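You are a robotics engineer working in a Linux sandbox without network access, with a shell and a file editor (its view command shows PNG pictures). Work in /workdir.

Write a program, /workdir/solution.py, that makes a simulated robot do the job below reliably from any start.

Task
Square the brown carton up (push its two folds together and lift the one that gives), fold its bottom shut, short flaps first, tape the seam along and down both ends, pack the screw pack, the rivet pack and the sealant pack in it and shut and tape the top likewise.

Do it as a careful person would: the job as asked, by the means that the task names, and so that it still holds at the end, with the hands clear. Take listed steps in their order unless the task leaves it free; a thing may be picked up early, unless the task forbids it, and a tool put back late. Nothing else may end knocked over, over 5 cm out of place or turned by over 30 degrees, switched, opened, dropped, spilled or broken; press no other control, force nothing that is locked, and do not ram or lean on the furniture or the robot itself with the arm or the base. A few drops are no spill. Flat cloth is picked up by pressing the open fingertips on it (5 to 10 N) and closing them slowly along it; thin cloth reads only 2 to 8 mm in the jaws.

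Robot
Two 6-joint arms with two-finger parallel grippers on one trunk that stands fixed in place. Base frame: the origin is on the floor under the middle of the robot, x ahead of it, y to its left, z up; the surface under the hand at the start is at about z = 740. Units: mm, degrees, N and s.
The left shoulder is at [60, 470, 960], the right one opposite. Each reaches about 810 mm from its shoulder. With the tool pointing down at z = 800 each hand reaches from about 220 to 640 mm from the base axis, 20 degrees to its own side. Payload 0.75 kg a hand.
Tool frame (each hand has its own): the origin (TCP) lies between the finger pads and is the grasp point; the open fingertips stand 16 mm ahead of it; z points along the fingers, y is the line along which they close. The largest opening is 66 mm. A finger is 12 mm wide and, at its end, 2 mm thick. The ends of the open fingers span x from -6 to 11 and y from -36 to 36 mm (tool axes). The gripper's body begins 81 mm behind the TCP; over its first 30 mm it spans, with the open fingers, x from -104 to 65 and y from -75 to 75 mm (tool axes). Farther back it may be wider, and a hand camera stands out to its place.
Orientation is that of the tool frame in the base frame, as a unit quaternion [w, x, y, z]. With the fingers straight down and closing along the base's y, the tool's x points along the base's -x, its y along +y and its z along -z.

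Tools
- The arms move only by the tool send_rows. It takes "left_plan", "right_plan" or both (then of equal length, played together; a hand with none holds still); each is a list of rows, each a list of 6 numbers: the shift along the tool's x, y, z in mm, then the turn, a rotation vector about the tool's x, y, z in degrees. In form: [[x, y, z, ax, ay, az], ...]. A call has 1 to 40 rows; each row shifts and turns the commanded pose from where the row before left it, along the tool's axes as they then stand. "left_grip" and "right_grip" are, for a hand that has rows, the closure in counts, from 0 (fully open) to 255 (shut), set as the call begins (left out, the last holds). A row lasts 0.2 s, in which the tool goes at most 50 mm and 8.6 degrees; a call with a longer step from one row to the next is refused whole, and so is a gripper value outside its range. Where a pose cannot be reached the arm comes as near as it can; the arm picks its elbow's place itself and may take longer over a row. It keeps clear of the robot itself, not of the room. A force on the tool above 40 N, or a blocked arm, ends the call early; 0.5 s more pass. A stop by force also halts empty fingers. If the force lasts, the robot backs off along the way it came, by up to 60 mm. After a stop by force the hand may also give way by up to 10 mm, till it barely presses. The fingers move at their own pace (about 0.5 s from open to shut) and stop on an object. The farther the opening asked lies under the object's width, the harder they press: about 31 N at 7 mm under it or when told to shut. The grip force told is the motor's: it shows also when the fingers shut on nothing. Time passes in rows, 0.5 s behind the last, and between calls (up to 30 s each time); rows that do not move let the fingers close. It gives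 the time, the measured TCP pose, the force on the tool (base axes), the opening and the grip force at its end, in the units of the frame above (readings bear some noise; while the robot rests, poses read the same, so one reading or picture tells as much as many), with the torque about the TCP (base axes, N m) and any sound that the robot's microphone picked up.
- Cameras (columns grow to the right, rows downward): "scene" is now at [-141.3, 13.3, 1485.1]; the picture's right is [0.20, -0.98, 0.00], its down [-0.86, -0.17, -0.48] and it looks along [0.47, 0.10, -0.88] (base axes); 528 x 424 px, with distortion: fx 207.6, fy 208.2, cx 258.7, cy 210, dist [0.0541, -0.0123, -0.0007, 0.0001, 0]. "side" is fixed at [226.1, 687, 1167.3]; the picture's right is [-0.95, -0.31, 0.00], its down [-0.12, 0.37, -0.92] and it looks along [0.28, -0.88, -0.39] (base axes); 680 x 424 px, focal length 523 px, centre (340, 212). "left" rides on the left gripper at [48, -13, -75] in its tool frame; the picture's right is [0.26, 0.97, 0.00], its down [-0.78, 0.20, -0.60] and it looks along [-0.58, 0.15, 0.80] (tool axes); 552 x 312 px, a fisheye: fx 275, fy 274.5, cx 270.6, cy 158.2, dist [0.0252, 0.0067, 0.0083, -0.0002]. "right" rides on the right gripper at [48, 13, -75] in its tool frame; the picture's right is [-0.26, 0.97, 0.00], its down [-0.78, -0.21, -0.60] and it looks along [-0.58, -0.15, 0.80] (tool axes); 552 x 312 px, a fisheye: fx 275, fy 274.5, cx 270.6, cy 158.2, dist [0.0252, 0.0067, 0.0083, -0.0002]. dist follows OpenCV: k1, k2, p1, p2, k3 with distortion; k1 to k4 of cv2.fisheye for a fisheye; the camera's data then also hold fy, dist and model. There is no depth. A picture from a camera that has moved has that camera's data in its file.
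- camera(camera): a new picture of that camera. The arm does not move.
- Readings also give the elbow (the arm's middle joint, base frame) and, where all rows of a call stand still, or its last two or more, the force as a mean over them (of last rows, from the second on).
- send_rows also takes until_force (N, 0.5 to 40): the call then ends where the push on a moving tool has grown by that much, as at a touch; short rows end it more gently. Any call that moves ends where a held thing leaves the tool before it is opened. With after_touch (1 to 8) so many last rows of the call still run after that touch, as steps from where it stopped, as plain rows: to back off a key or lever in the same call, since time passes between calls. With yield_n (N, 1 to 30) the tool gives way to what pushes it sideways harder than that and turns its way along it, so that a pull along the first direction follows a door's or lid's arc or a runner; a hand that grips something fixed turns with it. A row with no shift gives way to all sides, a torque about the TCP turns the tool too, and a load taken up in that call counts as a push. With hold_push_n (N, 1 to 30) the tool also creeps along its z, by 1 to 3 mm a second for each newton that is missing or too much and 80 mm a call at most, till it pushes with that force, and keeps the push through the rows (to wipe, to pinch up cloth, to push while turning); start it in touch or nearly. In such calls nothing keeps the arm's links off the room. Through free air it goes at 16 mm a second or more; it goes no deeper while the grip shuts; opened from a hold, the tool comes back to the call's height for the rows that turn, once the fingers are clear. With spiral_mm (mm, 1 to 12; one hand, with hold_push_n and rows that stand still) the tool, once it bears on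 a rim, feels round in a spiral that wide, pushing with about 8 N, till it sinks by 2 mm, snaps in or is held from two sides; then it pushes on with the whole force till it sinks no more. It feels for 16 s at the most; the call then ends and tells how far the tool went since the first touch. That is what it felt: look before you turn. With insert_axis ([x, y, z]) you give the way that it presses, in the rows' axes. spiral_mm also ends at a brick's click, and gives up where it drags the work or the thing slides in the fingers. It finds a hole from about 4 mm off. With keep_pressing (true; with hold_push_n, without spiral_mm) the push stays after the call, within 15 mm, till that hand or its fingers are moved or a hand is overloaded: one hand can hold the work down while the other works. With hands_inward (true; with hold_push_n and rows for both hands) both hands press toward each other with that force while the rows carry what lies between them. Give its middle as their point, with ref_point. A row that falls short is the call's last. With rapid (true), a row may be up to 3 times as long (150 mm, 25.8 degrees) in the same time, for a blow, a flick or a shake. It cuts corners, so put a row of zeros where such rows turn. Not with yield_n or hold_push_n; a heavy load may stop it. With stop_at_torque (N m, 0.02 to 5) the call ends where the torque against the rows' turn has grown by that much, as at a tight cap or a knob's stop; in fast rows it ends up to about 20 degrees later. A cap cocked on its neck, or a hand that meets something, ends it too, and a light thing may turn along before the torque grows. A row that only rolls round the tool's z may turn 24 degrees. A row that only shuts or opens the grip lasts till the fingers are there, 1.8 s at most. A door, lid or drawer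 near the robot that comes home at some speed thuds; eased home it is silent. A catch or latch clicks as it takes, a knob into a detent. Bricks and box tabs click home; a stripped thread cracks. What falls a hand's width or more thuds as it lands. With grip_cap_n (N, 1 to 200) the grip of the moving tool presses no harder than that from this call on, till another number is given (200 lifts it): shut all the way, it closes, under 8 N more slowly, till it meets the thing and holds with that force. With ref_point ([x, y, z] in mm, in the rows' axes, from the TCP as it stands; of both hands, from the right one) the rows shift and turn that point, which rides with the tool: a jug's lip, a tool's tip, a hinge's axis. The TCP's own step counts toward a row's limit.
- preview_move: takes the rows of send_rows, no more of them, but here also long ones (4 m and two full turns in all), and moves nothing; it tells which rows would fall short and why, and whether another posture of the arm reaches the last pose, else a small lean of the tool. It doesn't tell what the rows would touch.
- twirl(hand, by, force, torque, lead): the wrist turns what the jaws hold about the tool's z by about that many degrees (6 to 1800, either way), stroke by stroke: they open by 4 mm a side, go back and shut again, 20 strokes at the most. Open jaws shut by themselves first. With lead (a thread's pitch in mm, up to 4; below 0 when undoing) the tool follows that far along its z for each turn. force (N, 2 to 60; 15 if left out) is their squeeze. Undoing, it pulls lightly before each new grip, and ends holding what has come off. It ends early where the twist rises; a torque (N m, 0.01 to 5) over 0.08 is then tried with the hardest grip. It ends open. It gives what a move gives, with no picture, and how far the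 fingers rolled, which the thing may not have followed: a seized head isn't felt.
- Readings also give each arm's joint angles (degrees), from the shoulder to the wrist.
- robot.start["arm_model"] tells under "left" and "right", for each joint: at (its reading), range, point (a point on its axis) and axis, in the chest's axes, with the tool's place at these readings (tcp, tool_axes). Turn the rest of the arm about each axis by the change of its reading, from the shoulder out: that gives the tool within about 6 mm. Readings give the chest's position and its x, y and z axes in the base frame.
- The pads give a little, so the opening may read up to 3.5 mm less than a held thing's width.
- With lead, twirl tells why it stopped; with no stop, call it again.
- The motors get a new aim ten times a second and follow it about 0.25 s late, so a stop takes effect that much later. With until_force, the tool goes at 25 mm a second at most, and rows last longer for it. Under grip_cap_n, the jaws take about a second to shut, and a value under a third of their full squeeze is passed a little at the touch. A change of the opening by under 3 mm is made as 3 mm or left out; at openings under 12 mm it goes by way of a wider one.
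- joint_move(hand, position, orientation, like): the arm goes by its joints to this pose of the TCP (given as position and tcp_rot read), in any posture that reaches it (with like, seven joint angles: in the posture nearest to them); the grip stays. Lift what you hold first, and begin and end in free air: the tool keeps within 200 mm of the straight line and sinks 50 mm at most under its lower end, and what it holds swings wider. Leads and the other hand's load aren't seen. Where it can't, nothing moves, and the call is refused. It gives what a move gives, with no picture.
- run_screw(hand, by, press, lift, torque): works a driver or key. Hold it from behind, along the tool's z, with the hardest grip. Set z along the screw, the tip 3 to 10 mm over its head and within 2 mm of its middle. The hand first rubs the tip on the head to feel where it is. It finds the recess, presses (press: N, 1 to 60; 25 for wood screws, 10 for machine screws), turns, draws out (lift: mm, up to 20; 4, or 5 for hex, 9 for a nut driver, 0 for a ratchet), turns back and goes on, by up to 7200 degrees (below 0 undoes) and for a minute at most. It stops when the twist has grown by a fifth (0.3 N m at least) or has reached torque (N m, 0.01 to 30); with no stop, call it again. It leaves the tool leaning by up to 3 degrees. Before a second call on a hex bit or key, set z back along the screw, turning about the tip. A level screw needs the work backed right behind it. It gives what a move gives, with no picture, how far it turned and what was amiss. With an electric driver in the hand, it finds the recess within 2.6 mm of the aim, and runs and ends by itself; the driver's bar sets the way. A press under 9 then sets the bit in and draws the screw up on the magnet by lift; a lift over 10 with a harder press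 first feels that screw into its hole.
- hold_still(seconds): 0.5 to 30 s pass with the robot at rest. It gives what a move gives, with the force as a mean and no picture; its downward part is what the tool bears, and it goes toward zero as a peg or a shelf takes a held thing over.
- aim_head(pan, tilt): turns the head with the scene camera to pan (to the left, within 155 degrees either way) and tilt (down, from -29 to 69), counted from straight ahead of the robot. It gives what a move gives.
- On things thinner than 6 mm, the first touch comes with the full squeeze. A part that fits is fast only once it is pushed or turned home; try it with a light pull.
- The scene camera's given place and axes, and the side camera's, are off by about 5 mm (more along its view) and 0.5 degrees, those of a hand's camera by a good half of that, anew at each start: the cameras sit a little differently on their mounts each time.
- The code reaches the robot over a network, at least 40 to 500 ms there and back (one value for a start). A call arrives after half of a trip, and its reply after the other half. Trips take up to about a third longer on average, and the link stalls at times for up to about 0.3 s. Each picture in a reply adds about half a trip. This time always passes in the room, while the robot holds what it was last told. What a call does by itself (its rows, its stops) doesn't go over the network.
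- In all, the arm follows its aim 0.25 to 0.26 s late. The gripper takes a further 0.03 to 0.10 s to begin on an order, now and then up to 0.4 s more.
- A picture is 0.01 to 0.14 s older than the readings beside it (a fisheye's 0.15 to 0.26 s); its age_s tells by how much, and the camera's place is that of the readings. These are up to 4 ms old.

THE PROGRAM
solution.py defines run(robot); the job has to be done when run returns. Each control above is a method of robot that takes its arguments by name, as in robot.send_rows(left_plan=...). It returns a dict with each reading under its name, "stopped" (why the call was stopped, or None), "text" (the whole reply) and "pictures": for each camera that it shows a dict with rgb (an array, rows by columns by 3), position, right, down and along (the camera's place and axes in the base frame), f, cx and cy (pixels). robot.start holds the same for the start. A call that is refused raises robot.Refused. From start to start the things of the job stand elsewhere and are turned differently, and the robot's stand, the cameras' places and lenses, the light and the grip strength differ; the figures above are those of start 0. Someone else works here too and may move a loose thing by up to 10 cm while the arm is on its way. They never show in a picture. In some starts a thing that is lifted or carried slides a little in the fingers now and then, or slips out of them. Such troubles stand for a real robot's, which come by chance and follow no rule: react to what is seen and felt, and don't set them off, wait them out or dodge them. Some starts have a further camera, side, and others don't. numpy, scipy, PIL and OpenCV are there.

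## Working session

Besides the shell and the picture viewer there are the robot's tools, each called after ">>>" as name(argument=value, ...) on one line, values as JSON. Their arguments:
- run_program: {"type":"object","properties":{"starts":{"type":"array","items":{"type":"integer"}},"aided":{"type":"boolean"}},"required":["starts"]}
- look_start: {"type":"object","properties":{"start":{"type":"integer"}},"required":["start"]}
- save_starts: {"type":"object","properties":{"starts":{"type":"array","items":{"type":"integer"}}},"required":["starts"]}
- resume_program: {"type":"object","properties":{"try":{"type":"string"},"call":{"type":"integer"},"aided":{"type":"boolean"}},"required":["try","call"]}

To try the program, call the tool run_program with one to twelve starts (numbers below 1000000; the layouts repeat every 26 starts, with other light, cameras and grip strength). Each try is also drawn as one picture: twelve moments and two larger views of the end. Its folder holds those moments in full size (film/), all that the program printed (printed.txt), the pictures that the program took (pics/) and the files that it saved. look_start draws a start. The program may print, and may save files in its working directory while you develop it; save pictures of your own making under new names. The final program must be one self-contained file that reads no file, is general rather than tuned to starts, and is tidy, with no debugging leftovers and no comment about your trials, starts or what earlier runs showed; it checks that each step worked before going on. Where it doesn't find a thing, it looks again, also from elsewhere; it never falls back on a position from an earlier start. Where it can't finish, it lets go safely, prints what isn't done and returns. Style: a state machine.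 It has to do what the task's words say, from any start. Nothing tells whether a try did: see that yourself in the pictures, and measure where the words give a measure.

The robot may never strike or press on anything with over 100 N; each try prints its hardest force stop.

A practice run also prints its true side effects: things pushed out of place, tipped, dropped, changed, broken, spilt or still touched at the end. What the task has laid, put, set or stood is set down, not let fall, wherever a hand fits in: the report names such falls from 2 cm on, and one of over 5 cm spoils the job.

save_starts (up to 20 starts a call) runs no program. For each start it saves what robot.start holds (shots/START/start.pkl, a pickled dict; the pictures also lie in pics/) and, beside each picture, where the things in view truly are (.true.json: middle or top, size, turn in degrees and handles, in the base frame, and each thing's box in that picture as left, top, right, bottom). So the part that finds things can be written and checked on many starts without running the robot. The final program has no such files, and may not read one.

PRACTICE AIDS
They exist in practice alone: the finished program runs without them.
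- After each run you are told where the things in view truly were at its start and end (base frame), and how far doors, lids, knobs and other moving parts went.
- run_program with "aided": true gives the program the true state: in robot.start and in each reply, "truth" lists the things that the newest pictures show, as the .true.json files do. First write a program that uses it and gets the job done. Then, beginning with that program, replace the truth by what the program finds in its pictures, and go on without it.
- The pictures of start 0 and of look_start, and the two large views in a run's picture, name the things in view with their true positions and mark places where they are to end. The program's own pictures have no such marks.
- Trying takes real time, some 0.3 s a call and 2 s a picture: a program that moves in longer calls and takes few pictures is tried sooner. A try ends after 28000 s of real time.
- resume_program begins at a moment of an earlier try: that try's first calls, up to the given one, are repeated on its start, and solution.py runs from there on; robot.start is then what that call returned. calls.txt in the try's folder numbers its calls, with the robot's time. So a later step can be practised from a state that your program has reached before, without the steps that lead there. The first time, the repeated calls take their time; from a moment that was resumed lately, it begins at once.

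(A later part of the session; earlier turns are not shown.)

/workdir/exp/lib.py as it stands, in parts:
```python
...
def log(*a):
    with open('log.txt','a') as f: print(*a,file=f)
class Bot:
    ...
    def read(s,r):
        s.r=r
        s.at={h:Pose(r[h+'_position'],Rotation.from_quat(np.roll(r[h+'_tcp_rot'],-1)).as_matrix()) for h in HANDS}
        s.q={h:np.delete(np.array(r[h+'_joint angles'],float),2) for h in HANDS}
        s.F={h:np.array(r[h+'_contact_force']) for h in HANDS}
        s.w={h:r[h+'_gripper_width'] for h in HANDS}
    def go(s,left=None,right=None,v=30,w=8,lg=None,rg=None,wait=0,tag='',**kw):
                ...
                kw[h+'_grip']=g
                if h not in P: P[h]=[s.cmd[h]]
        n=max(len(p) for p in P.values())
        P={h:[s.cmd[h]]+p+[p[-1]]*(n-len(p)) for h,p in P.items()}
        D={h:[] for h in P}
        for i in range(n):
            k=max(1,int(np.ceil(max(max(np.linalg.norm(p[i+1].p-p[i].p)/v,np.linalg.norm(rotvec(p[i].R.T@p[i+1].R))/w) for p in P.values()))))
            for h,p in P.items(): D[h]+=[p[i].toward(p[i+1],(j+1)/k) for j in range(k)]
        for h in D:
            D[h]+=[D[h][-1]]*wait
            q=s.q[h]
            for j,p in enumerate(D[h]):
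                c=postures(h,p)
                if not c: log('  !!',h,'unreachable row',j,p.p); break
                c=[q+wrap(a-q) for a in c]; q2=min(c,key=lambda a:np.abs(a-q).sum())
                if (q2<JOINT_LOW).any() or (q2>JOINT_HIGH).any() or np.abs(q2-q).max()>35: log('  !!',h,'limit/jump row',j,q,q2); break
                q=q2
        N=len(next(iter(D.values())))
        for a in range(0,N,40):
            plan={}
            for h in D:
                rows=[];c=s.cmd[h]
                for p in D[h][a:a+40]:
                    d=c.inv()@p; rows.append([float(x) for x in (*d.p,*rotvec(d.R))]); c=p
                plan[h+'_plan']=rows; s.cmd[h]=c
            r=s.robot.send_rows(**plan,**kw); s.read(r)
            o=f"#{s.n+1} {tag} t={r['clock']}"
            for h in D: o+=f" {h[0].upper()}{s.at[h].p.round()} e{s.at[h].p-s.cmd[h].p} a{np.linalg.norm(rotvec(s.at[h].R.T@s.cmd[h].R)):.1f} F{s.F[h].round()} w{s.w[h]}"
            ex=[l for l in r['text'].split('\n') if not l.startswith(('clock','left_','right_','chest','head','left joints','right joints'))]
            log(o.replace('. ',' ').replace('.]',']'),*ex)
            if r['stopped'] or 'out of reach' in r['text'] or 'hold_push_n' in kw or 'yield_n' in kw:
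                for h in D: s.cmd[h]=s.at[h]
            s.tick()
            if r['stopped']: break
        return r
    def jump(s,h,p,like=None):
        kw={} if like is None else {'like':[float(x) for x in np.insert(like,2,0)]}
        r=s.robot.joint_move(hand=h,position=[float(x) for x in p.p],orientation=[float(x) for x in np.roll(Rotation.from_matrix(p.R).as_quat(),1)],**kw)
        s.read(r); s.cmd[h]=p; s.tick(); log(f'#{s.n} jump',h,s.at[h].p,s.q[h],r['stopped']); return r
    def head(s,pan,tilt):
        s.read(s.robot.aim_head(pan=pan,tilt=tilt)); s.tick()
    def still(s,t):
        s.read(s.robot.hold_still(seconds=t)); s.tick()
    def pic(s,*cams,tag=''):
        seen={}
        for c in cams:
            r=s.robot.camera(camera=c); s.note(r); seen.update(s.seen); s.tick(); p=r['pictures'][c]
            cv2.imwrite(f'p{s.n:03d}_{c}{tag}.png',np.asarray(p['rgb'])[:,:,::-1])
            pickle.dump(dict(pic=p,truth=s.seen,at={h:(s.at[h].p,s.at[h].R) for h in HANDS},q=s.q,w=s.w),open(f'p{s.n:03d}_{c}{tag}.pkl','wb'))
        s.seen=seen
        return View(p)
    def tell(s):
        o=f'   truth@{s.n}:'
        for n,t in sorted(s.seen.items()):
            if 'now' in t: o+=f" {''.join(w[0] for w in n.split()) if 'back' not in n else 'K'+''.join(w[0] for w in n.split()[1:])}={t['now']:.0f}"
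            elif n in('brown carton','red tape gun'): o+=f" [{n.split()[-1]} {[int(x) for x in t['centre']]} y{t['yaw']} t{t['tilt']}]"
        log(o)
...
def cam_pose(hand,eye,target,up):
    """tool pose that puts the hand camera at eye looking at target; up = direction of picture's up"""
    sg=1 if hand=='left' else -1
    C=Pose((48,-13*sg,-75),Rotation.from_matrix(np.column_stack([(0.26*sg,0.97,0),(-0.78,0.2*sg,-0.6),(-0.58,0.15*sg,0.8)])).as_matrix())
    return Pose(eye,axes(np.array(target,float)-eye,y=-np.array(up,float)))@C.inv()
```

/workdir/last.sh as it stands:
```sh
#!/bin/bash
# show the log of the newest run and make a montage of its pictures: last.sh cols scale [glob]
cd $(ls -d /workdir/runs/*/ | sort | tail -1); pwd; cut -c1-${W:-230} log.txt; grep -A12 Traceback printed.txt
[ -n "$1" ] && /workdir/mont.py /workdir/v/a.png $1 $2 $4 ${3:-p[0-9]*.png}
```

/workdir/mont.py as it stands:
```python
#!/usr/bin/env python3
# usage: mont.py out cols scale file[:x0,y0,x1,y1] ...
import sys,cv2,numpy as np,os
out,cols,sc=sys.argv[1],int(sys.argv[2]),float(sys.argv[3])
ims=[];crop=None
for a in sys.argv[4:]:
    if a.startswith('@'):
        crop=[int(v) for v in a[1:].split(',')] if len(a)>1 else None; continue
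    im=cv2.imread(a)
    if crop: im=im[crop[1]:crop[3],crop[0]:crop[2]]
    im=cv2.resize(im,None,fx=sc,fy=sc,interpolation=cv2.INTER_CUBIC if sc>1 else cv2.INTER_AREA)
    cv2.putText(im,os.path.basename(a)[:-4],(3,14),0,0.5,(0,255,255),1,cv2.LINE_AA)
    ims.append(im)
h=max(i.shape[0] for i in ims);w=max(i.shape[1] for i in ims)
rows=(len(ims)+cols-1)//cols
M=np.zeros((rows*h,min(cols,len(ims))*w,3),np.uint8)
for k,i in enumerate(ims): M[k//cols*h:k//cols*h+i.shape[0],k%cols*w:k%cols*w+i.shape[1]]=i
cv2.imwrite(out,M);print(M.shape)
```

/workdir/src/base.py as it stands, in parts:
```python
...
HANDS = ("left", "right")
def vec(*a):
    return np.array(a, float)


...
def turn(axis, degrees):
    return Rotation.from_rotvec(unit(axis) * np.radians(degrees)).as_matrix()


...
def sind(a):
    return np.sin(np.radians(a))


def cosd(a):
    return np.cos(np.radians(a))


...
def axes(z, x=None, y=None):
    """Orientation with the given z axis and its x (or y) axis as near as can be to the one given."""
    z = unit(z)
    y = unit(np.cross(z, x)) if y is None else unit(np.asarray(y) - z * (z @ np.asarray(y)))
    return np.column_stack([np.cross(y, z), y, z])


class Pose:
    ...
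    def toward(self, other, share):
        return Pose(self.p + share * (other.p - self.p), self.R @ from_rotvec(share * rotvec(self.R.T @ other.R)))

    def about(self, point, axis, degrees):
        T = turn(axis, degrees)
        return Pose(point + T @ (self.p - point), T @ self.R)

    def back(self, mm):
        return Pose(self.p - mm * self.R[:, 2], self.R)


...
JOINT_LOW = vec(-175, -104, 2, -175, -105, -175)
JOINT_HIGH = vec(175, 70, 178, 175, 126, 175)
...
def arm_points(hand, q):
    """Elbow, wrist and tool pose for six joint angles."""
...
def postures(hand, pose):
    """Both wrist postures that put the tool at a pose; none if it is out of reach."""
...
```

View /workdir/v/a.png

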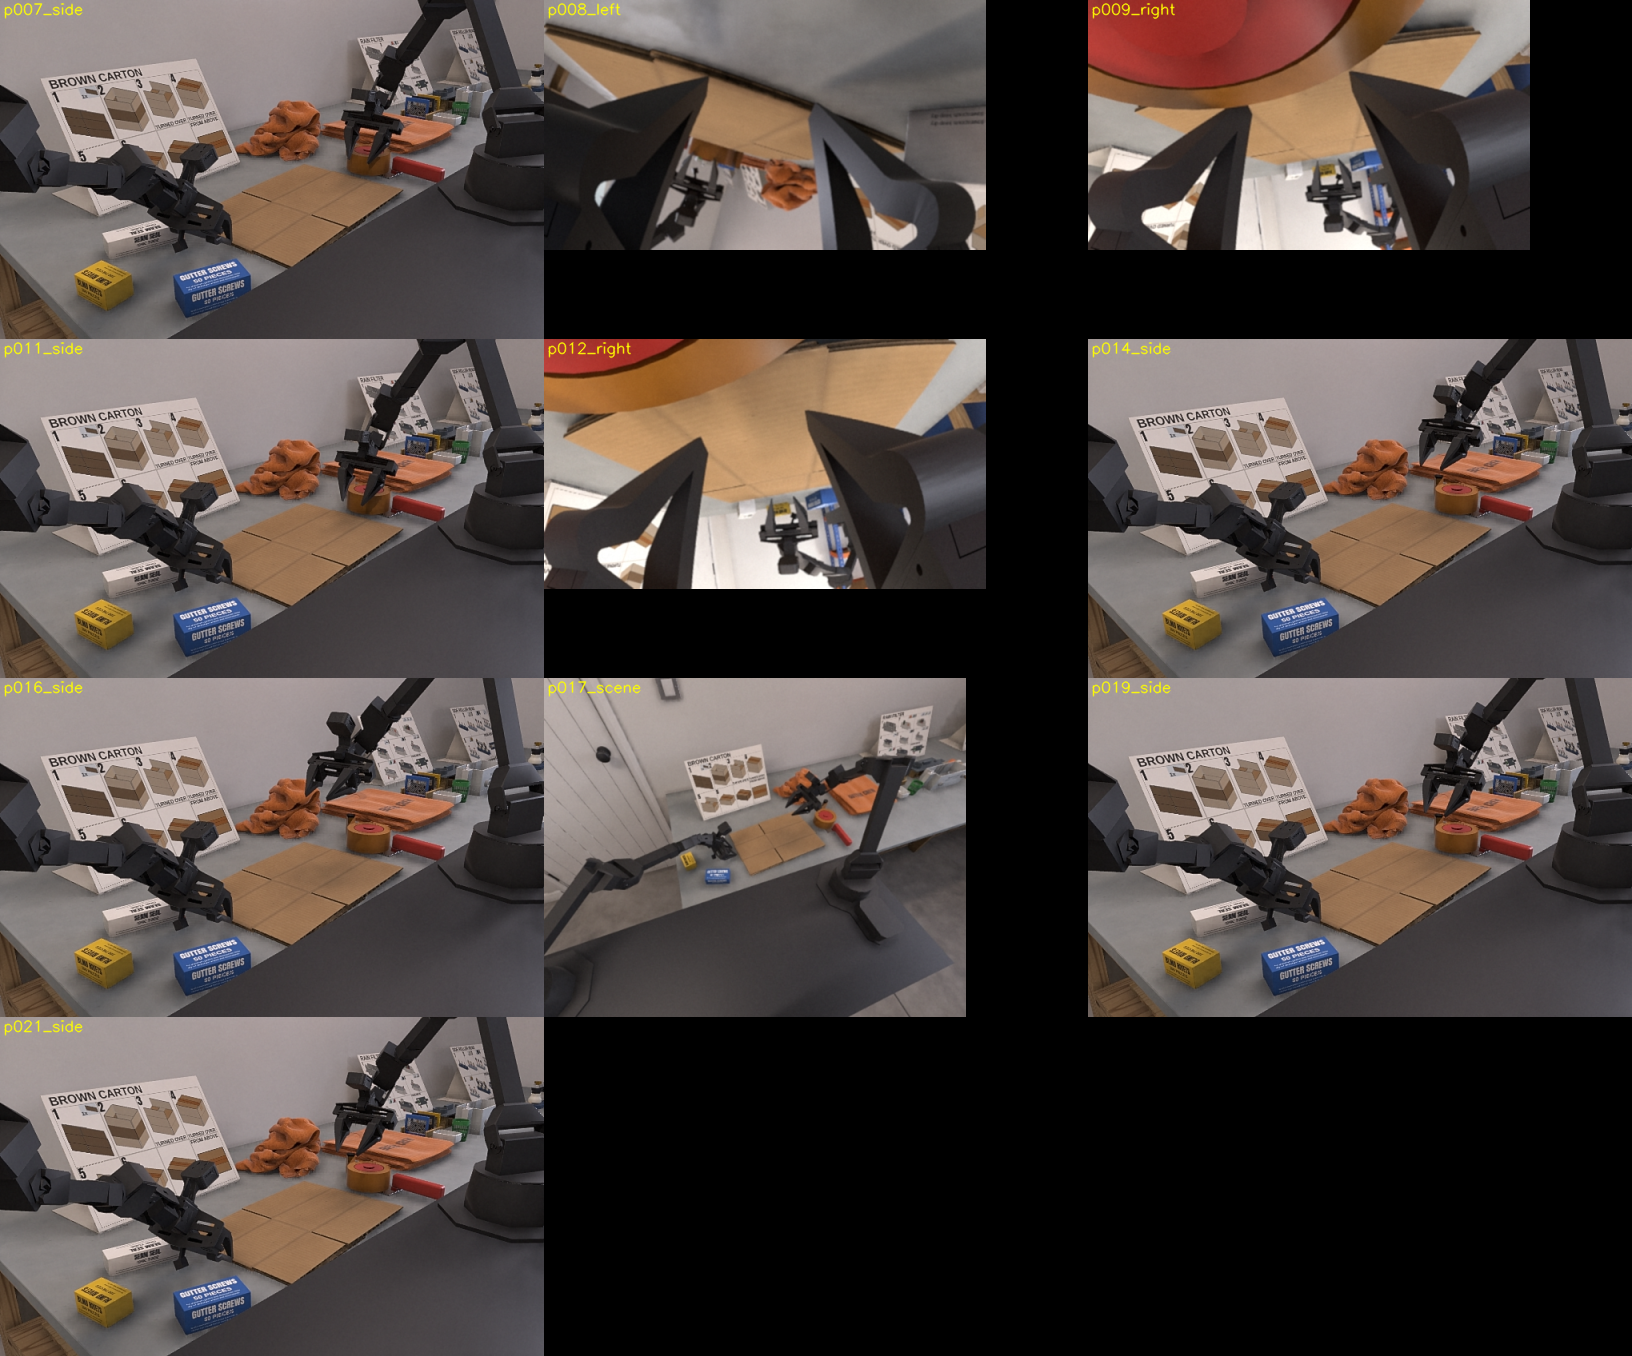

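```bash
cd /workdir; sed -n 2,3p runs/005_start9/log.txt | cut -c130-; grep -m1 "out of reach" runs/004_start0/log.txt | cut -c70-; python3 - <<'E'
s=open('exp/lib.py').read()
s=s.replace("'left joints','right joints'))]","'left joints','right joints','stops so far'))]")
open('exp/lib.py','w').write(s)
E
cat > solution.py <<'E'
import sys; sys.path.insert(0,'/workdir/exp')
from lib import *
def run(robot):
    b=Bot(robot)
    b.head(-20,52)
    C=Pose((413,-271,740),turn(Z,-85))
    def tip(x,z,tilt,y=0):
        d=vec(sind(tilt),0,-cosd(tilt))
        return (C@Pose((x,y,z),axes(d,x=-Z-np.sign(tilt)*X))).back(16)
    b.go(left=tip(-150,120,30),right=tip(305,120,-8),lg=60,rg=60)
    b.go(left=tip(-140,35,30),right=tip(305,35,-8))
    b.go(left=tip(-140,-15,30),until_force=10,v=4,tag='L touch')
    b.go(right=tip(305,-15,-8),until_force=10,v=4,tag='R touch')
    zl=(b.at['left']@vec(0,0,16))[2]-740; zr=(b.at['right']@vec(0,0,16))[2]-740; log(zl,zr)
    b.go(left=tip(-128,zl,30),right=tip(300,zr,-8),v=5)
    b.pic('left','right'); b.tell()
    b.go(right=tip(280,zr+2,-10),v=5)
    b.pic('side'); b.tell()
    def arc(a,r=160): return tip(120+r*cosd(a),zr+2+r*sind(a),-min(10+a*2,70))
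    b.go(right=[arc(a) for a in range(3,16,3)],v=10)
    b.pic('side'); b.tell()
    b.go(right=[arc(a,150) for a in range(20,46,5)],left=tip(-128,zl+6,45),v=10)
    b.pic('side'); b.tell()
    b.go(right=[arc(a,150) for a in range(50,91,5)],v=10)
    b.pic('side'); b.tell()
    b.go(right=[arc(a,150) for a in range(85,29,-5)],v=15)
    b.pic('scene'); b.tell()
    b.still(5)
    b.pic('side'); b.tell()
E
```

```text
s so far: 1, the hardest at 40 N stopped in row 4 (right hand): the force on the tool passed its limit at 40 N (the readings are from after the stop); the commanded pose is now the measured one
 (left hand): the force on the tool changed by as much as was asked; the commanded pose now lies on the row's line, as far along as the tool got
 w65.9 right hand out of reach, approached as far as the arm can: row 14 (row 14: joint 5 at its end (1 is at the shoulder); short by 18.0 mm and 2.0 degrees)
```

>>> run_program(starts=[9], aided=true)

```text
start 9: the program ran to its end; ended at 34 s after 20 calls; force stops 0; side effects: parcel gun is still touched; picture: runs/006_start9/film.png
truly, at the start (base frame, mm): brown carton middle [413.0, -271.0, 742.0], turned -85.0 degrees; screw pack middle [304.0, -30.0, 760.0], turned 162.0 degrees; brown carton inside top [369.0, -275.0, 828.0], turned -85.0 degrees; rivet pack middle [426.0, 76.0, 758.0], turned -80.0 degrees; sealant pack middle [516.0, -46.0, 757.0], turned -14.0 degrees; brown carton back bottom flap middle [334.0, -448.0, 752.0], turned to 0.0 degrees (shut 90.0, open 0.0); brown carton back wall middle [427.0, -441.0, 752.0], turned to 178.0 degrees (shut 90.0, open 0.0); brown carton front bottom flap middle [320.0, -279.0, 742.0], turned to 0.0 degrees (shut 90.0, open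 0.0); brown carton left bottom flap middle [321.0, -244.0, 749.0], turned to 0.0 degrees (shut 90.0, open 0.0); brown carton left wall middle [410.0, -236.0, 749.0], turned to 2.0 degrees (shut 90.0, open 0.0); brown carton right bottom flap middle [340.0, -483.0, 745.0], turned to -0.0 degrees (shut 90.0, open 0.0); brown carton back top flap middle [521.0, -433.0, 752.0], turned to 0.0 degrees (shut 90.0, open 0.0); brown carton front top flap middle [507.0, -264.0, 742.0], turned to 0.0 degrees (shut 90.0, open 0.0); brown carton left top flap middle [500.0, -229.0, 749.0], turned to 0.0 degrees (shut 90.0, open 0.0); red tape gun middle [409.0, -651.0, 769.0], turned -1.0 degrees
truly, at the end (base frame, mm): brown carton middle [411.0, -256.0, 742.0], turned -86.0 degrees; screw pack middle [304.0, -30.0, 760.0], turned 162.0 degrees; brown carton inside top [366.0, -259.0, 828.0], turned -86.0 degrees; rivet pack middle [426.0, 76.0, 758.0], turned -80.0 degrees; sealant pack middle [516.0, -46.0, 757.0], turned -14.0 degrees; brown carton left wall middle [409.0, -221.0, 749.0], turned to 2.0 degrees (shut 90.0, open 0.0); brown carton right wall middle [425.0, -461.0, 745.0], turned to 2.0 degrees (shut 90.0, open 0.0); brown carton back wall middle [423.0, -426.0, 752.0], turned to 178.0 degrees (shut 90.0, open 0.0); brown carton left top flap middle [498.0, -215.0, 749.0], turned to 0.0 degrees (shut 90.0, open 0.0); brown carton right bottom flap middle [335.0, -467.0, 745.0], turned to -0.0 degrees (shut 90.0, open 0.0); red tape gun middle [412.0, -654.0, 769.0], turned -1.0 degrees; brown carton left bottom flap middle [319.0, -227.0, 749.0], turned to 0.0 degrees (shut 90.0, open 0.0); brown carton back bottom flap middle [329.0, -432.0, 752.0], turned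 to 0.0 degrees (shut 90.0, open 0.0); brown carton back top flap middle [516.0, -419.0, 752.0], turned to 0.0 degrees (shut 90.0, open 0.0); brown carton front bottom flap middle [317.0, -263.0, 742.0], turned to 0.0 degrees (shut 90.0, open 0.0); orange crew t-shirt middle [733.0, -653.0, 784.0], its own corners (two of the hem, then the upper outer ends) [[827.0, -645.0, 743.0], [723.0, -672.0, 742.0], [814.0, -524.0, 752.0], [802.0, -712.0, 741.0]], the middle of its top edge [623.0, -621.0, 744.0], 12% lying open
truly, parts that move: brown carton back bottom flap turns from 90 (shut) to 0 (open) degrees: 0 at the start, 0 to 0 on the way, 0 at the end; brown carton back wall turns from 90 (shut) to 0 (open) degrees: 178 at the start, 178 to 178 on the way, 178 at the end; brown carton front bottom flap turns from 90 (shut) to 0 (open) degrees: 0 at the start, 0 to 0 on the way, 0 at the end; brown carton left bottom flap turns from 90 (shut) to 0 (open) degrees: 0 at the start, 0 to 0 on the way, 0 at the end; brown carton left wall turns from 90 (shut) to 0 (open) degrees: 2 at the start, 2 to 2 on the way, 2 at the end; brown carton right bottom flap turns from 90 (shut) to 0 (open) degrees: -0 at the start, -0 to -0 on the way, -0 at the end; brown carton back top flap turns from 90 (shut) to 0 (open) degrees: 0 at the start, 0 to 0 on the way, 0 at the end; brown carton front top flap turns from 90 (shut) to 0 (open) degrees: 0 at the start, 0 to 0 on the way, 0 at the end
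```

```bash
cd /workdir; ./last.sh 3 0.75
```

```text
/workdir/runs/006_start9
#2  t=4.5 L[ 397 -113  875] e[-2.6  0.4  1 ] a0.3 F[-3  5  0] w50.0 R[ 439 -572  876] e[-1.2  4.6 -0 ] a0.7 F[-6  2 -0] w50.0
#3  t=5.8 L[ 401 -121  790] e[0.8 2.3 1.4] a0.7 F[-8 10  2] w50.0 R[ 443 -574  795] e[3.3 3.3 4 ] a0.9 F[ 1 -1  1] w50.0
  !! left limit/jump row 5 [ 56.1  69.7  32.9  17.8  52.  -36.7] [ 56.1  70.1  32.8  17.9  51.7 -36.8]
#4 L touch t=8.4 L[ 403 -124  765] e[ 2.5 -0.8 25.9] a0.9 F[ 1 -0  4] w50.0 left hand out of reach, approached as far as the arm can: row 10 (row 10: joint 2 at its end (1 is at the shoulder); short by 5.0 mm and 0.0 degrees)
#5 R touch t=11.4 R[ 443 -573  758] e[ 3.3  3.7 17.5] a0.8 F[ 2 -0  3] w49.9 stopped in row 12 (right hand): the force on the tool changed by as much as was asked; the commanded pose now lies on the row's line, as far along as the
11.14602952354278 2.4764551730484072
  !! left limit/jump row 0 [ 56.1  70.1  33.3  18.   50.3 -36.7] [ 56.3  71.9  29.3  17.3  52.6 -35.8]
#6  t=12.5 L[ 405 -127  776] e[ 4.2  8.2 10.8] a1.6 F[-6  9  3] w50.0 R[ 443 -573  758] e[ 3.6 -1.3  0.1] a0.7 F[ 4 -2  0] w49.6 left hand out of reach, approached as far as the arm can: row 2 (row 2: joint 2 at its end (1 is at t
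   truth@8: Kbf=0 Ktf=0 Kw=178 [carton [413, -271, 742] y-85.0 t0] fbf=0 ftf=0 lbf=0 ltf=0 lw=2 [gun [411, -653, 769] y-1.0 t0] rbf=-0 rtf=-0
#9  t=14.6 R[ 434 -558  759] e[-3.1 -4.8 -1.6] a0.8 F[ 5 -3 -2] w50.0
   truth@10: Kbf=0 Ktf=0 Kw=178 [carton [412, -264, 742] y-85.0 t0] fbf=0 ftf=0 lbf=0 ltf=0 lw=2 [gun [411, -653, 769] y-1.0 t0] rbf=-0 rtf=-0
#11  t=16.5 R[ 432 -552  800] e[-5.4  3   1.7] a1.0 F[-4  4  0] w50.0
   truth@12: Kbf=0 Ktf=0 Kw=178 [carton [411, -256, 742] y-86.0 t0] fbf=0 ftf=0 lbf=0 ltf=0 lw=2 [gun [411, -653, 769] y-1.0 t0] rbf=-0 rtf=-0
#13  t=19.7 L[ 405 -130  764] e[ 4.2  2  -4.3] a0.7 F[ 2 -1  3] w49.9 R[ 430 -512  851] e[-3.9 -0.8 -4.8] a0.7 F[ 5 -3 -4] w50.0
   truth@14: Kbf=0 Ktf=0 Kw=178 [carton [411, -256, 742] y-86.0 t0] fbf=0 ftf=0 lbf=0 ltf=0 lw=2 [gun [411, -653, 769] y-1.0 t0] rbf=-0 rtf=-0
#15  t=24.2 R[ 422 -407  895] e[-3.3 -1.8 -4.8] a0.8 F[ 5 -2 -4] w50.0
   truth@16: Kbf=0 Ktf=0 Kw=178 [carton [411, -256, 742] y-86.0 t0] fbf=0 ftf=0 lbf=0 ltf=0 lw=2 [gun [411, -653, 769] y-1.0 t0] rbf=-0 rtf=-0
#17  t=27.5 R[ 433 -529  831] e[-2.7  5.7  5.8] a0.9 F[-6  6  8] w50.0
   truth@18: Kbf=0 Ktf=0 Kw=178 [carton [411, -256, 742] y-86.0 t0] fbf=0 lbf=0 ltf=0 lw=2 [gun [411, -654, 769] y-1.0 t0] rbf=-0 rtf=-0
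   truth@20: Kbf=0 Ktf=0 Kw=178 [carton [411, -256, 742] y-86.0 t0] fbf=0 lbf=0 ltf=0 lw=2 [gun [412, -654, 769] y-1.0 t0] rbf=-0 rtf=-0
(954, 1530, 3)
```

View /workdir/v/a.png

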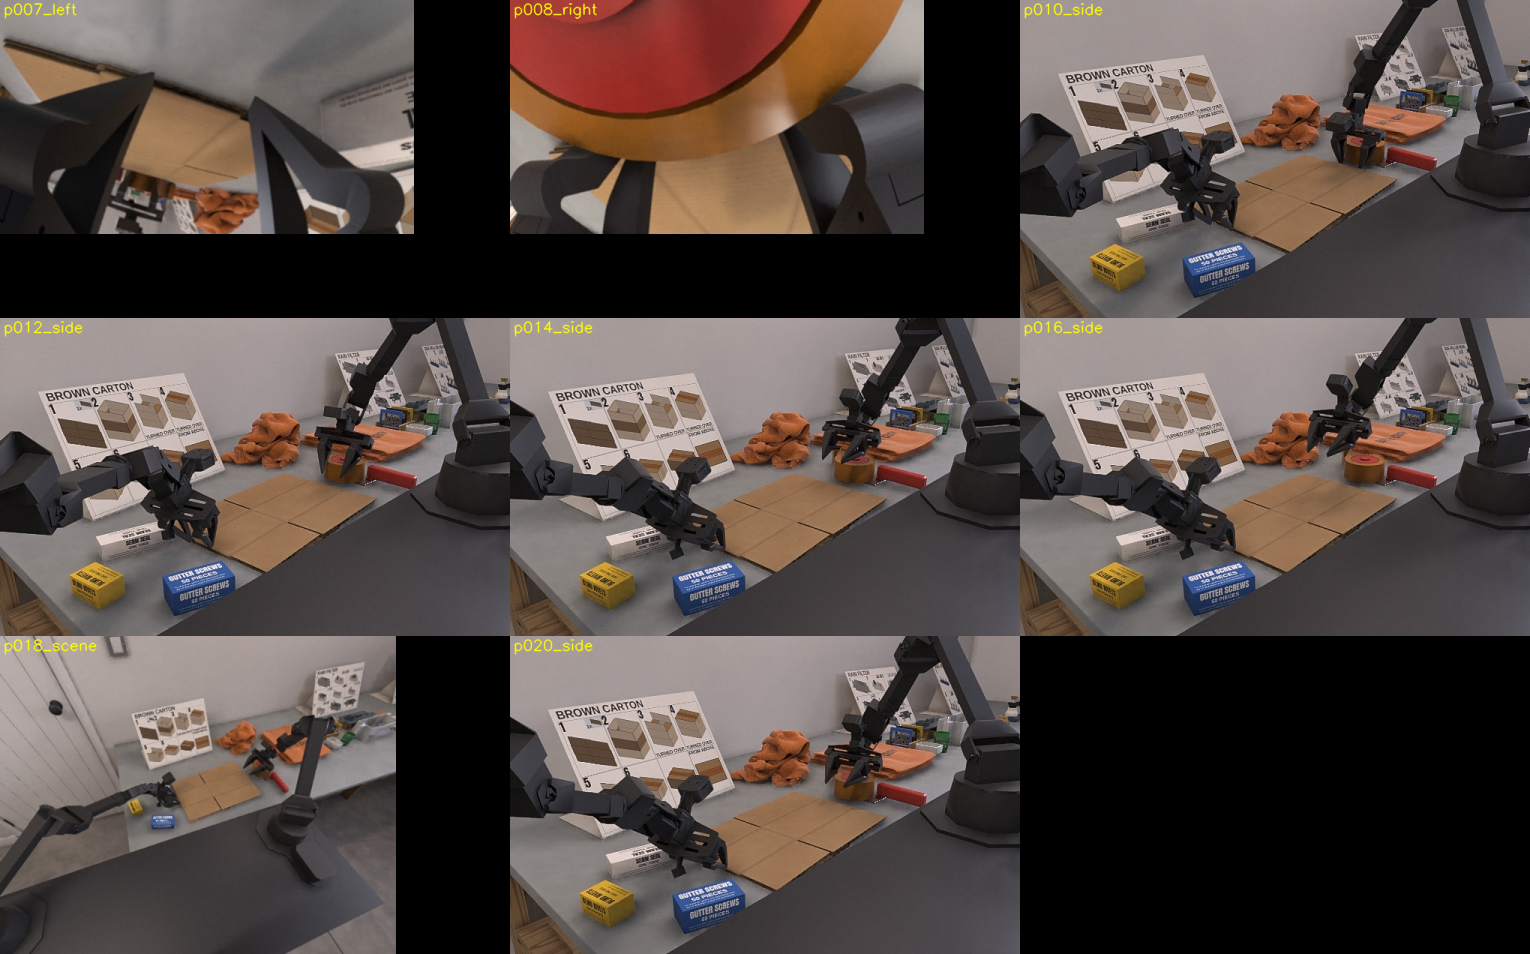

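>>> save_starts(starts=[49,75,101,127,153,179])

```text
shots/49: start.pkl, pics/000_scene.true.json, pics/000_right.true.json, pics/000_left.true.json, pics/000_side.true.json
shots/75: start.pkl, pics/000_scene.true.json, pics/000_right.true.json, pics/000_left.true.json, pics/000_side.true.json
shots/101: start.pkl, pics/000_scene.true.json, pics/000_right.true.json, pics/000_left.true.json, pics/000_side.true.json
shots/127: start.pkl, pics/000_scene.true.json, pics/000_right.true.json, pics/000_left.true.json, pics/000_side.true.json
shots/153: start.pkl, pics/000_scene.true.json, pics/000_right.true.json, pics/000_left.true.json, pics/000_side.true.json
shots/179: start.pkl, pics/000_scene.true.json, pics/000_right.true.json, pics/000_left.true.json, pics/000_side.true.json
```

```bash
cd /workdir; python3 -c "
import pickle,numpy as np,json,glob
np.set_printoptions(precision=3,suppress=True,linewidth=200)
for s in [23,49,75,101,127,153,179]:
    d=pickle.load(open(f'shots/{s}/start.pkl','rb'))
    p=d['pictures'];T={}
    for f in sorted(glob.glob(f'shots/{s}/pics/*.true.json')):
        for t in json.load(open(f))['things']: T[t['name']]=t
    print(s,p['scene']['f'],p['side']['position'] if 'side' in p else None,[(n,T[n]['centre'],T[n]['yaw']) for n in ['brown carton','screw pack','red tape gun'] if n in T])
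"
```

```text
23 198.2 [ 351.3  144.6 1751.9] [('brown carton', [426.0, -145.0, 742.0], -90.0), ('screw pack', [327.0, 110.0, 760.0], -103.0), ('red tape gun', [446.0, -568.0, 769.0], 16.0)]
49 249.0 [ 308.3   69.6 1766. ] [('screw pack', [327.0, 110.0, 760.0], -103.0), ('red tape gun', [446.0, -568.0, 769.0], 16.0)]
75 232.2 [ -17.5 -845.9 1087.2] [('brown carton', [426.0, -145.0, 742.0], -90.0), ('screw pack', [327.0, 110.0, 760.0], -103.0)]
101 236.6 [  32.6 -875.1 1094.6] [('screw pack', [327.0, 110.0, 760.0], -103.0)]
127 203.7 [ 209.4   52.8 1745.6] [('brown carton', [426.0, -145.0, 742.0], -90.0), ('screw pack', [327.0, 110.0, 760.0], -103.0), ('red tape gun', [446.0, -568.0, 769.0], 16.0)]
153 204.1 [ 819.4 -339.4 2079.8] [('brown carton', [426.0, -145.0, 742.0], -90.0), ('screw pack', [327.0, 110.0, 760.0], -103.0)]
179 209.3 [ 140.2  -62.5 2107.2] [('brown carton', [426.0, -145.0, 742.0], -90.0), ('screw pack', [327.0, 110.0, 760.0], -103.0)]
```

```bash
cd /workdir; python3 - <<'E'
s=open('exp/lib.py').read()
s=s.replace("""                for h in D: s.cmd[h]=s.at[h]
""","""                for h in D:
                    if "row's line" in r['text']:
                        pts=[P[h][0]]+D[h]; fine=[pts[i].toward(pts[i+1],f) for i in range(len(pts)-1) for f in np.linspace(0,1,21)]
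                        s.cmd[h]=min(fine,key=lambda p:np.linalg.norm(p.p-s.at[h].p))
                    else: s.cmd[h]=s.at[h]
""")
s=s.replace("log(o.replace('. ',' ').replace('.]',']'),*ex)","log(o.replace('. ',' ').replace('.]',']'),*[e.replace('the force on the tool ','').split('; the comm')[0].replace('approached as far as the arm can','').replace(' (1 is at the shoulder)','') for e in ex])")
open('exp/lib.py','w').write(s)
E
sed -i 's/C=Pose((413,-271,740),turn(Z,-85))/C=Pose((381,-161,740),turn(Z,-107))/; s/tip(-128,zl,30)/tip(-122,zl,30)/; s/tip(280,zr+2,-10)/tip(275,zr+2,-10)/; s/r=160/r=155/' solution.py
```

```text
(no output)
```

>>> run_program(starts=[12], aided=true)

```text
start 12: the program ran to its end; ended at 33 s after 20 calls; force stops 0; side effects: none; picture: runs/008_start12/film.png
truly, at the start (base frame, mm): brown carton middle [381.0, -161.0, 742.0], turned -107.0 degrees; screw pack middle [345.0, 113.0, 760.0], turned -9.0 degrees; brown carton inside top [339.0, -147.0, 828.0], turned -107.0 degrees; rivet pack middle [338.0, 214.0, 758.0], turned -89.0 degrees; sealant pack middle [489.0, 155.0, 757.0], turned -37.0 degrees; brown carton left bottom flap middle [306.0, -101.0, 749.0], turned to 0.0 degrees (shut 90.0, open 0.0); brown carton front bottom flap middle [292.0, -133.0, 742.0], turned to 0.0 degrees (shut 90.0, open 0.0); brown carton left wall middle [392.0, -127.0, 749.0], turned to 2.0 degrees (shut 90.0, open 0.0); brown carton back bottom flap middle [242.0, -295.0, 752.0], turned to 0.0 degrees (shut 90.0, open 0.0); brown carton left top flap middle [478.0, -153.0, 749.0], turned to 0.0 degrees (shut 90.0, open 0.0); brown carton back wall middle [332.0, -323.0, 752.0], turned to 178.0 degrees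 (shut 90.0, open 0.0); brown carton right bottom flap middle [235.0, -330.0, 745.0], turned to -0.0 degrees (shut 90.0, open 0.0); brown carton front top flap middle [471.0, -188.0, 742.0], turned to 0.0 degrees (shut 90.0, open 0.0); brown carton back top flap middle [421.0, -350.0, 752.0], turned to 0.0 degrees (shut 90.0, open 0.0)
truly, at the end (base frame, mm): brown carton middle [390.0, -149.0, 742.0], turned -108.0 degrees; screw pack middle [345.0, 113.0, 760.0], turned -9.0 degrees; brown carton inside top [347.0, -135.0, 828.0], turned -108.0 degrees; rivet pack middle [338.0, 214.0, 758.0], turned -89.0 degrees; sealant pack middle [489.0, 155.0, 757.0], turned -37.0 degrees; brown carton left wall middle [401.0, -116.0, 749.0], turned to 2.0 degrees (shut 90.0, open 0.0); brown carton right wall middle [326.0, -344.0, 745.0], turned to 2.0 degrees (shut 90.0, open 0.0); brown carton back wall middle [337.0, -311.0, 752.0], turned to 178.0 degrees (shut 90.0, open 0.0); brown carton left top flap middle [486.0, -144.0, 749.0], turned to 0.0 degrees (shut 90.0, open 0.0); brown carton right bottom flap middle [241.0, -316.0, 745.0], turned to -0.0 degrees (shut 90.0, open 0.0); brown carton left bottom flap middle [315.0, -88.0, 749.0], turned to 0.0 degrees (shut 90.0, open 0.0); brown carton right top flap middle [411.0, -372.0, 745.0], turned to -0.0 degrees (shut 90.0, open 0.0); brown carton back bottom flap middle [248.0, -282.0, 752.0], turned to 0.0 degrees (shut 90.0, open 0.0); brown carton back top flap middle [426.0, -340.0, 752.0], turned to 0.0 degrees (shut 90.0, open 0.0); brown carton front top flap middle [479.0, -178.0, 742.0], turned to 0.0 degrees (shut 90.0, open 0.0); brown carton front bottom flap middle [300.0, -120.0, 742.0], turned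 to 0.0 degrees (shut 90.0, open 0.0)
truly, parts that move: brown carton left bottom flap turns from 90 (shut) to 0 (open) degrees: 0 at the start, 0 to 0 on the way, 0 at the end; brown carton front bottom flap turns from 90 (shut) to 0 (open) degrees: 0 at the start, 0 to 0 on the way, 0 at the end; brown carton left wall turns from 90 (shut) to 0 (open) degrees: 2 at the start, 2 to 2 on the way, 2 at the end; brown carton back bottom flap turns from 90 (shut) to 0 (open) degrees: 0 at the start, 0 to 0 on the way, 0 at the end; brown carton left top flap turns from 90 (shut) to 0 (open) degrees: 0 at the start, 0 to 0 on the way, 0 at the end; brown carton back wall turns from 90 (shut) to 0 (open) degrees: 178 at the start, 178 to 178 on the way, 178 at the end; brown carton right bottom flap turns from 90 (shut) to 0 (open) degrees: -0 at the start, -0 to -0 on the way, -0 at the end; brown carton front top flap turns from 90 (shut) to 0 (open) degrees: 0 at the start, 0 to 0 on the way, 0 at the end
```

```bash
cd /workdir; ./last.sh 3 0.75
```

```text
/workdir/runs/008_start12
#2  t=4.5 L[424 -10 875] e[-2.7 -0.3  1 ] a0.4 F[-8  6  0] w50.0 R[ 293 -449  875] e[ 1.8  6.1 -0.7] a1.1 F[0 1 2] w50.0
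#3  t=5.7 L[427 -18 790] e[3  1.9 1.2] a0.7 F[-6  7  2] w50.0 R[ 293 -449  791] e[1.8 5.9 0.4] a1.4 F[1 1 2] w50.0
#4 L touch t=9.1 L[426 -20 748] e[ 1.8 -0.5  8.7] a0.3 F[-3  3  2] w50.0 stopped in row 13 (left hand): changed by as much as was asked
#5 R touch t=11.9 R[ 294 -449  757] e[ 2.9  6.2 16.4] a1.2 F[ 0 -1  5] w49.8 stopped in row 11 (right hand): changed by as much as was asked
-6.055354720381388 1.4057801711903721
#6  t=13.2 L[424 -35 752] e[5.2 1.6 3.7] a0.3 F[-7  7  2] w50.0 R[ 294 -449  757] e[ 1.6  1.2 -0.1] a1.0 F[-2 -7  6] w49.8
   truth@8: Kbf=0 Ktf=0 Kw=178 [carton [381, -161, 742] y-107.0 t0] fbf=0 ftf=0 lbf=0 ltf=0 lw=2 [gun [427, -546, 769] y3.0 t0] rbf=-0 rw=2
#9  t=15.1 R[ 299 -424  759] e[-1.2  2.2 -0.2] a0.9 F[-6 -5  1] w50.0
   truth@10: Kbf=0 Ktf=0 Kw=178 [carton [391, -146, 742] y-108.0 t0] fbf=0 ftf=0 lbf=0 ltf=0 lw=2 [gun [427, -546, 769] y3.0 t0] rbf=-0 rw=2
#11  t=16.7 R[ 302 -422  796] e[3.1 6.4 0.5] a1.2 F[-1  2  2] w50.0
   truth@12: Kbf=0 Ktf=0 Kw=178 [carton [391, -146, 742] y-108.0 t0] fbf=0 ftf=0 lbf=0 ltf=0 lw=2 [gun [427, -546, 769] y3.0 t0] rbf=-0 rw=2
  !! right limit/jump row 5 [ -32.3   26.6  146.4   71.7   67.  -172.6] [ -33.3   29.6  145.5   72.1   71.4 -175.1]
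#13  t=19.8 L[422 -29 747] e[ 0.4 -1.1 -4.4] a0.6 F[ 5 -5 -3] w50.0 R[ 315 -388  854] e[ 4.3  3.9 -0.6] a1.3 F[ 0 -2 -4] w50.0
   truth@14: Kbf=0 Ktf=0 Kw=178 [carton [390, -149, 742] y-108.0 t0] fbf=0 ftf=0 lbf=0 ltf=0 lw=2 [gun [427, -546, 769] y3.0 t0] rbf=-0 rw=2
#15  t=24.1 R[ 339 -290  899] e[-2.2  0.6 -0.1] a1.0 F[-1 -2 -1] w50.0
   truth@16: Kbf=0 Ktf=0 Kw=178 [carton [390, -149, 742] y-108.0 t0] fbf=0 ftf=0 lbf=0 ltf=0 lw=2 [gun [427, -546, 769] y3.0 t0] rbf=-0 rw=2
  !! right limit/jump row 11 [ -31.6   26.7  146.5   73.2   71.8 -173.1] [ -33.3   29.6  145.5   72.1   71.4 -175.1]
#17  t=27.1 R[ 306 -406  828] e[2.5 8.4 3.9] a1.7 F[-1  2  3] w50.0
   truth@18: Kbf=0 Ktf=0 Kw=178 [carton [390, -149, 742] y-108.0 t0] fbf=0 ftf=0 lbf=0 ltf=0 lw=2 [gun [427, -546, 769] y3.0 t0] rbf=-0 rw=2
   truth@20: Kbf=0 Ktf=0 Kw=178 [carton [390, -149, 742] y-108.0 t0] fbf=0 ftf=0 lbf=0 ltf=0 lw=2 [gun [427, -546, 769] y3.0 t0] rbf=-0 rw=2
(954, 1530, 3)
```

View /workdir/v/a.png

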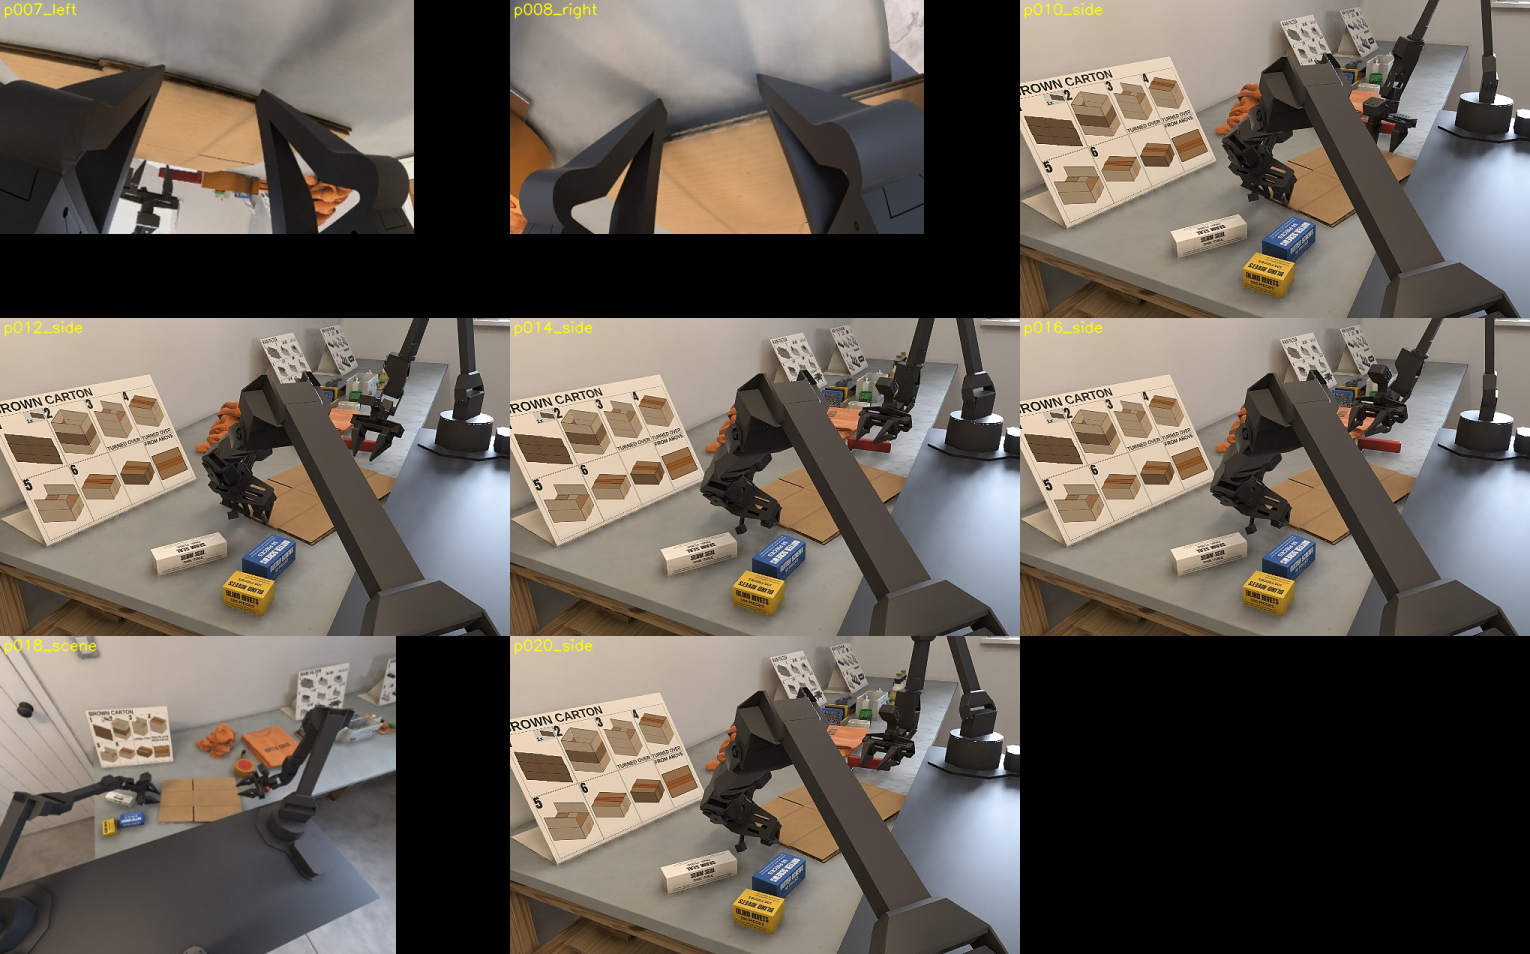

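```bash
cd /workdir; cat > solution.py <<'E'
import sys; sys.path.insert(0,'/workdir/exp')
from lib import *
def run(robot):
    b=Bot(robot)
    rng=np.random.default_rng(1)
    b.head(-15,52)
    park={h:arm_points(h,vec(0,-15,85,0,95,0))[2] for h in HANDS}
    b.go(left=park['left'],right=park['right'])
    b.pic('scene')
    t=b.truth['back wall']; c=np.array(t['centre'])*0.6+0.4*np.array(b.truth['left wall']['centre'])
    for h in HANDS:
        n=0
        while n<22:
            eye=c+vec(rng.uniform(-350,150),rng.uniform(-400,450),rng.uniform(220,430))
            if np.linalg.norm(eye-c)>520: continue
            P=cam_pose(h,eye,c,turn(Z,rng.uniform(0,360))@X)
            P=P.about(eye,P.R[:,1],-rng.uniform(8,20))
            qs=[q for q in postures(h,P) if (q>JOINT_LOW+8).all() and (q<JOINT_HIGH-8).all() and abs(q[4])>12 and abs(q[3])<120]
            if not qs or P.p[2]<860 or P.p[0]>600: continue
            try: b.jump(h,P,qs[0])
            except robot.Refused as e: log(e); continue
            b.pic(h); n+=1
        b.jump(h,park[h],vec(0,-15,85,0,95,0))
E
```

```text
(no output)
```

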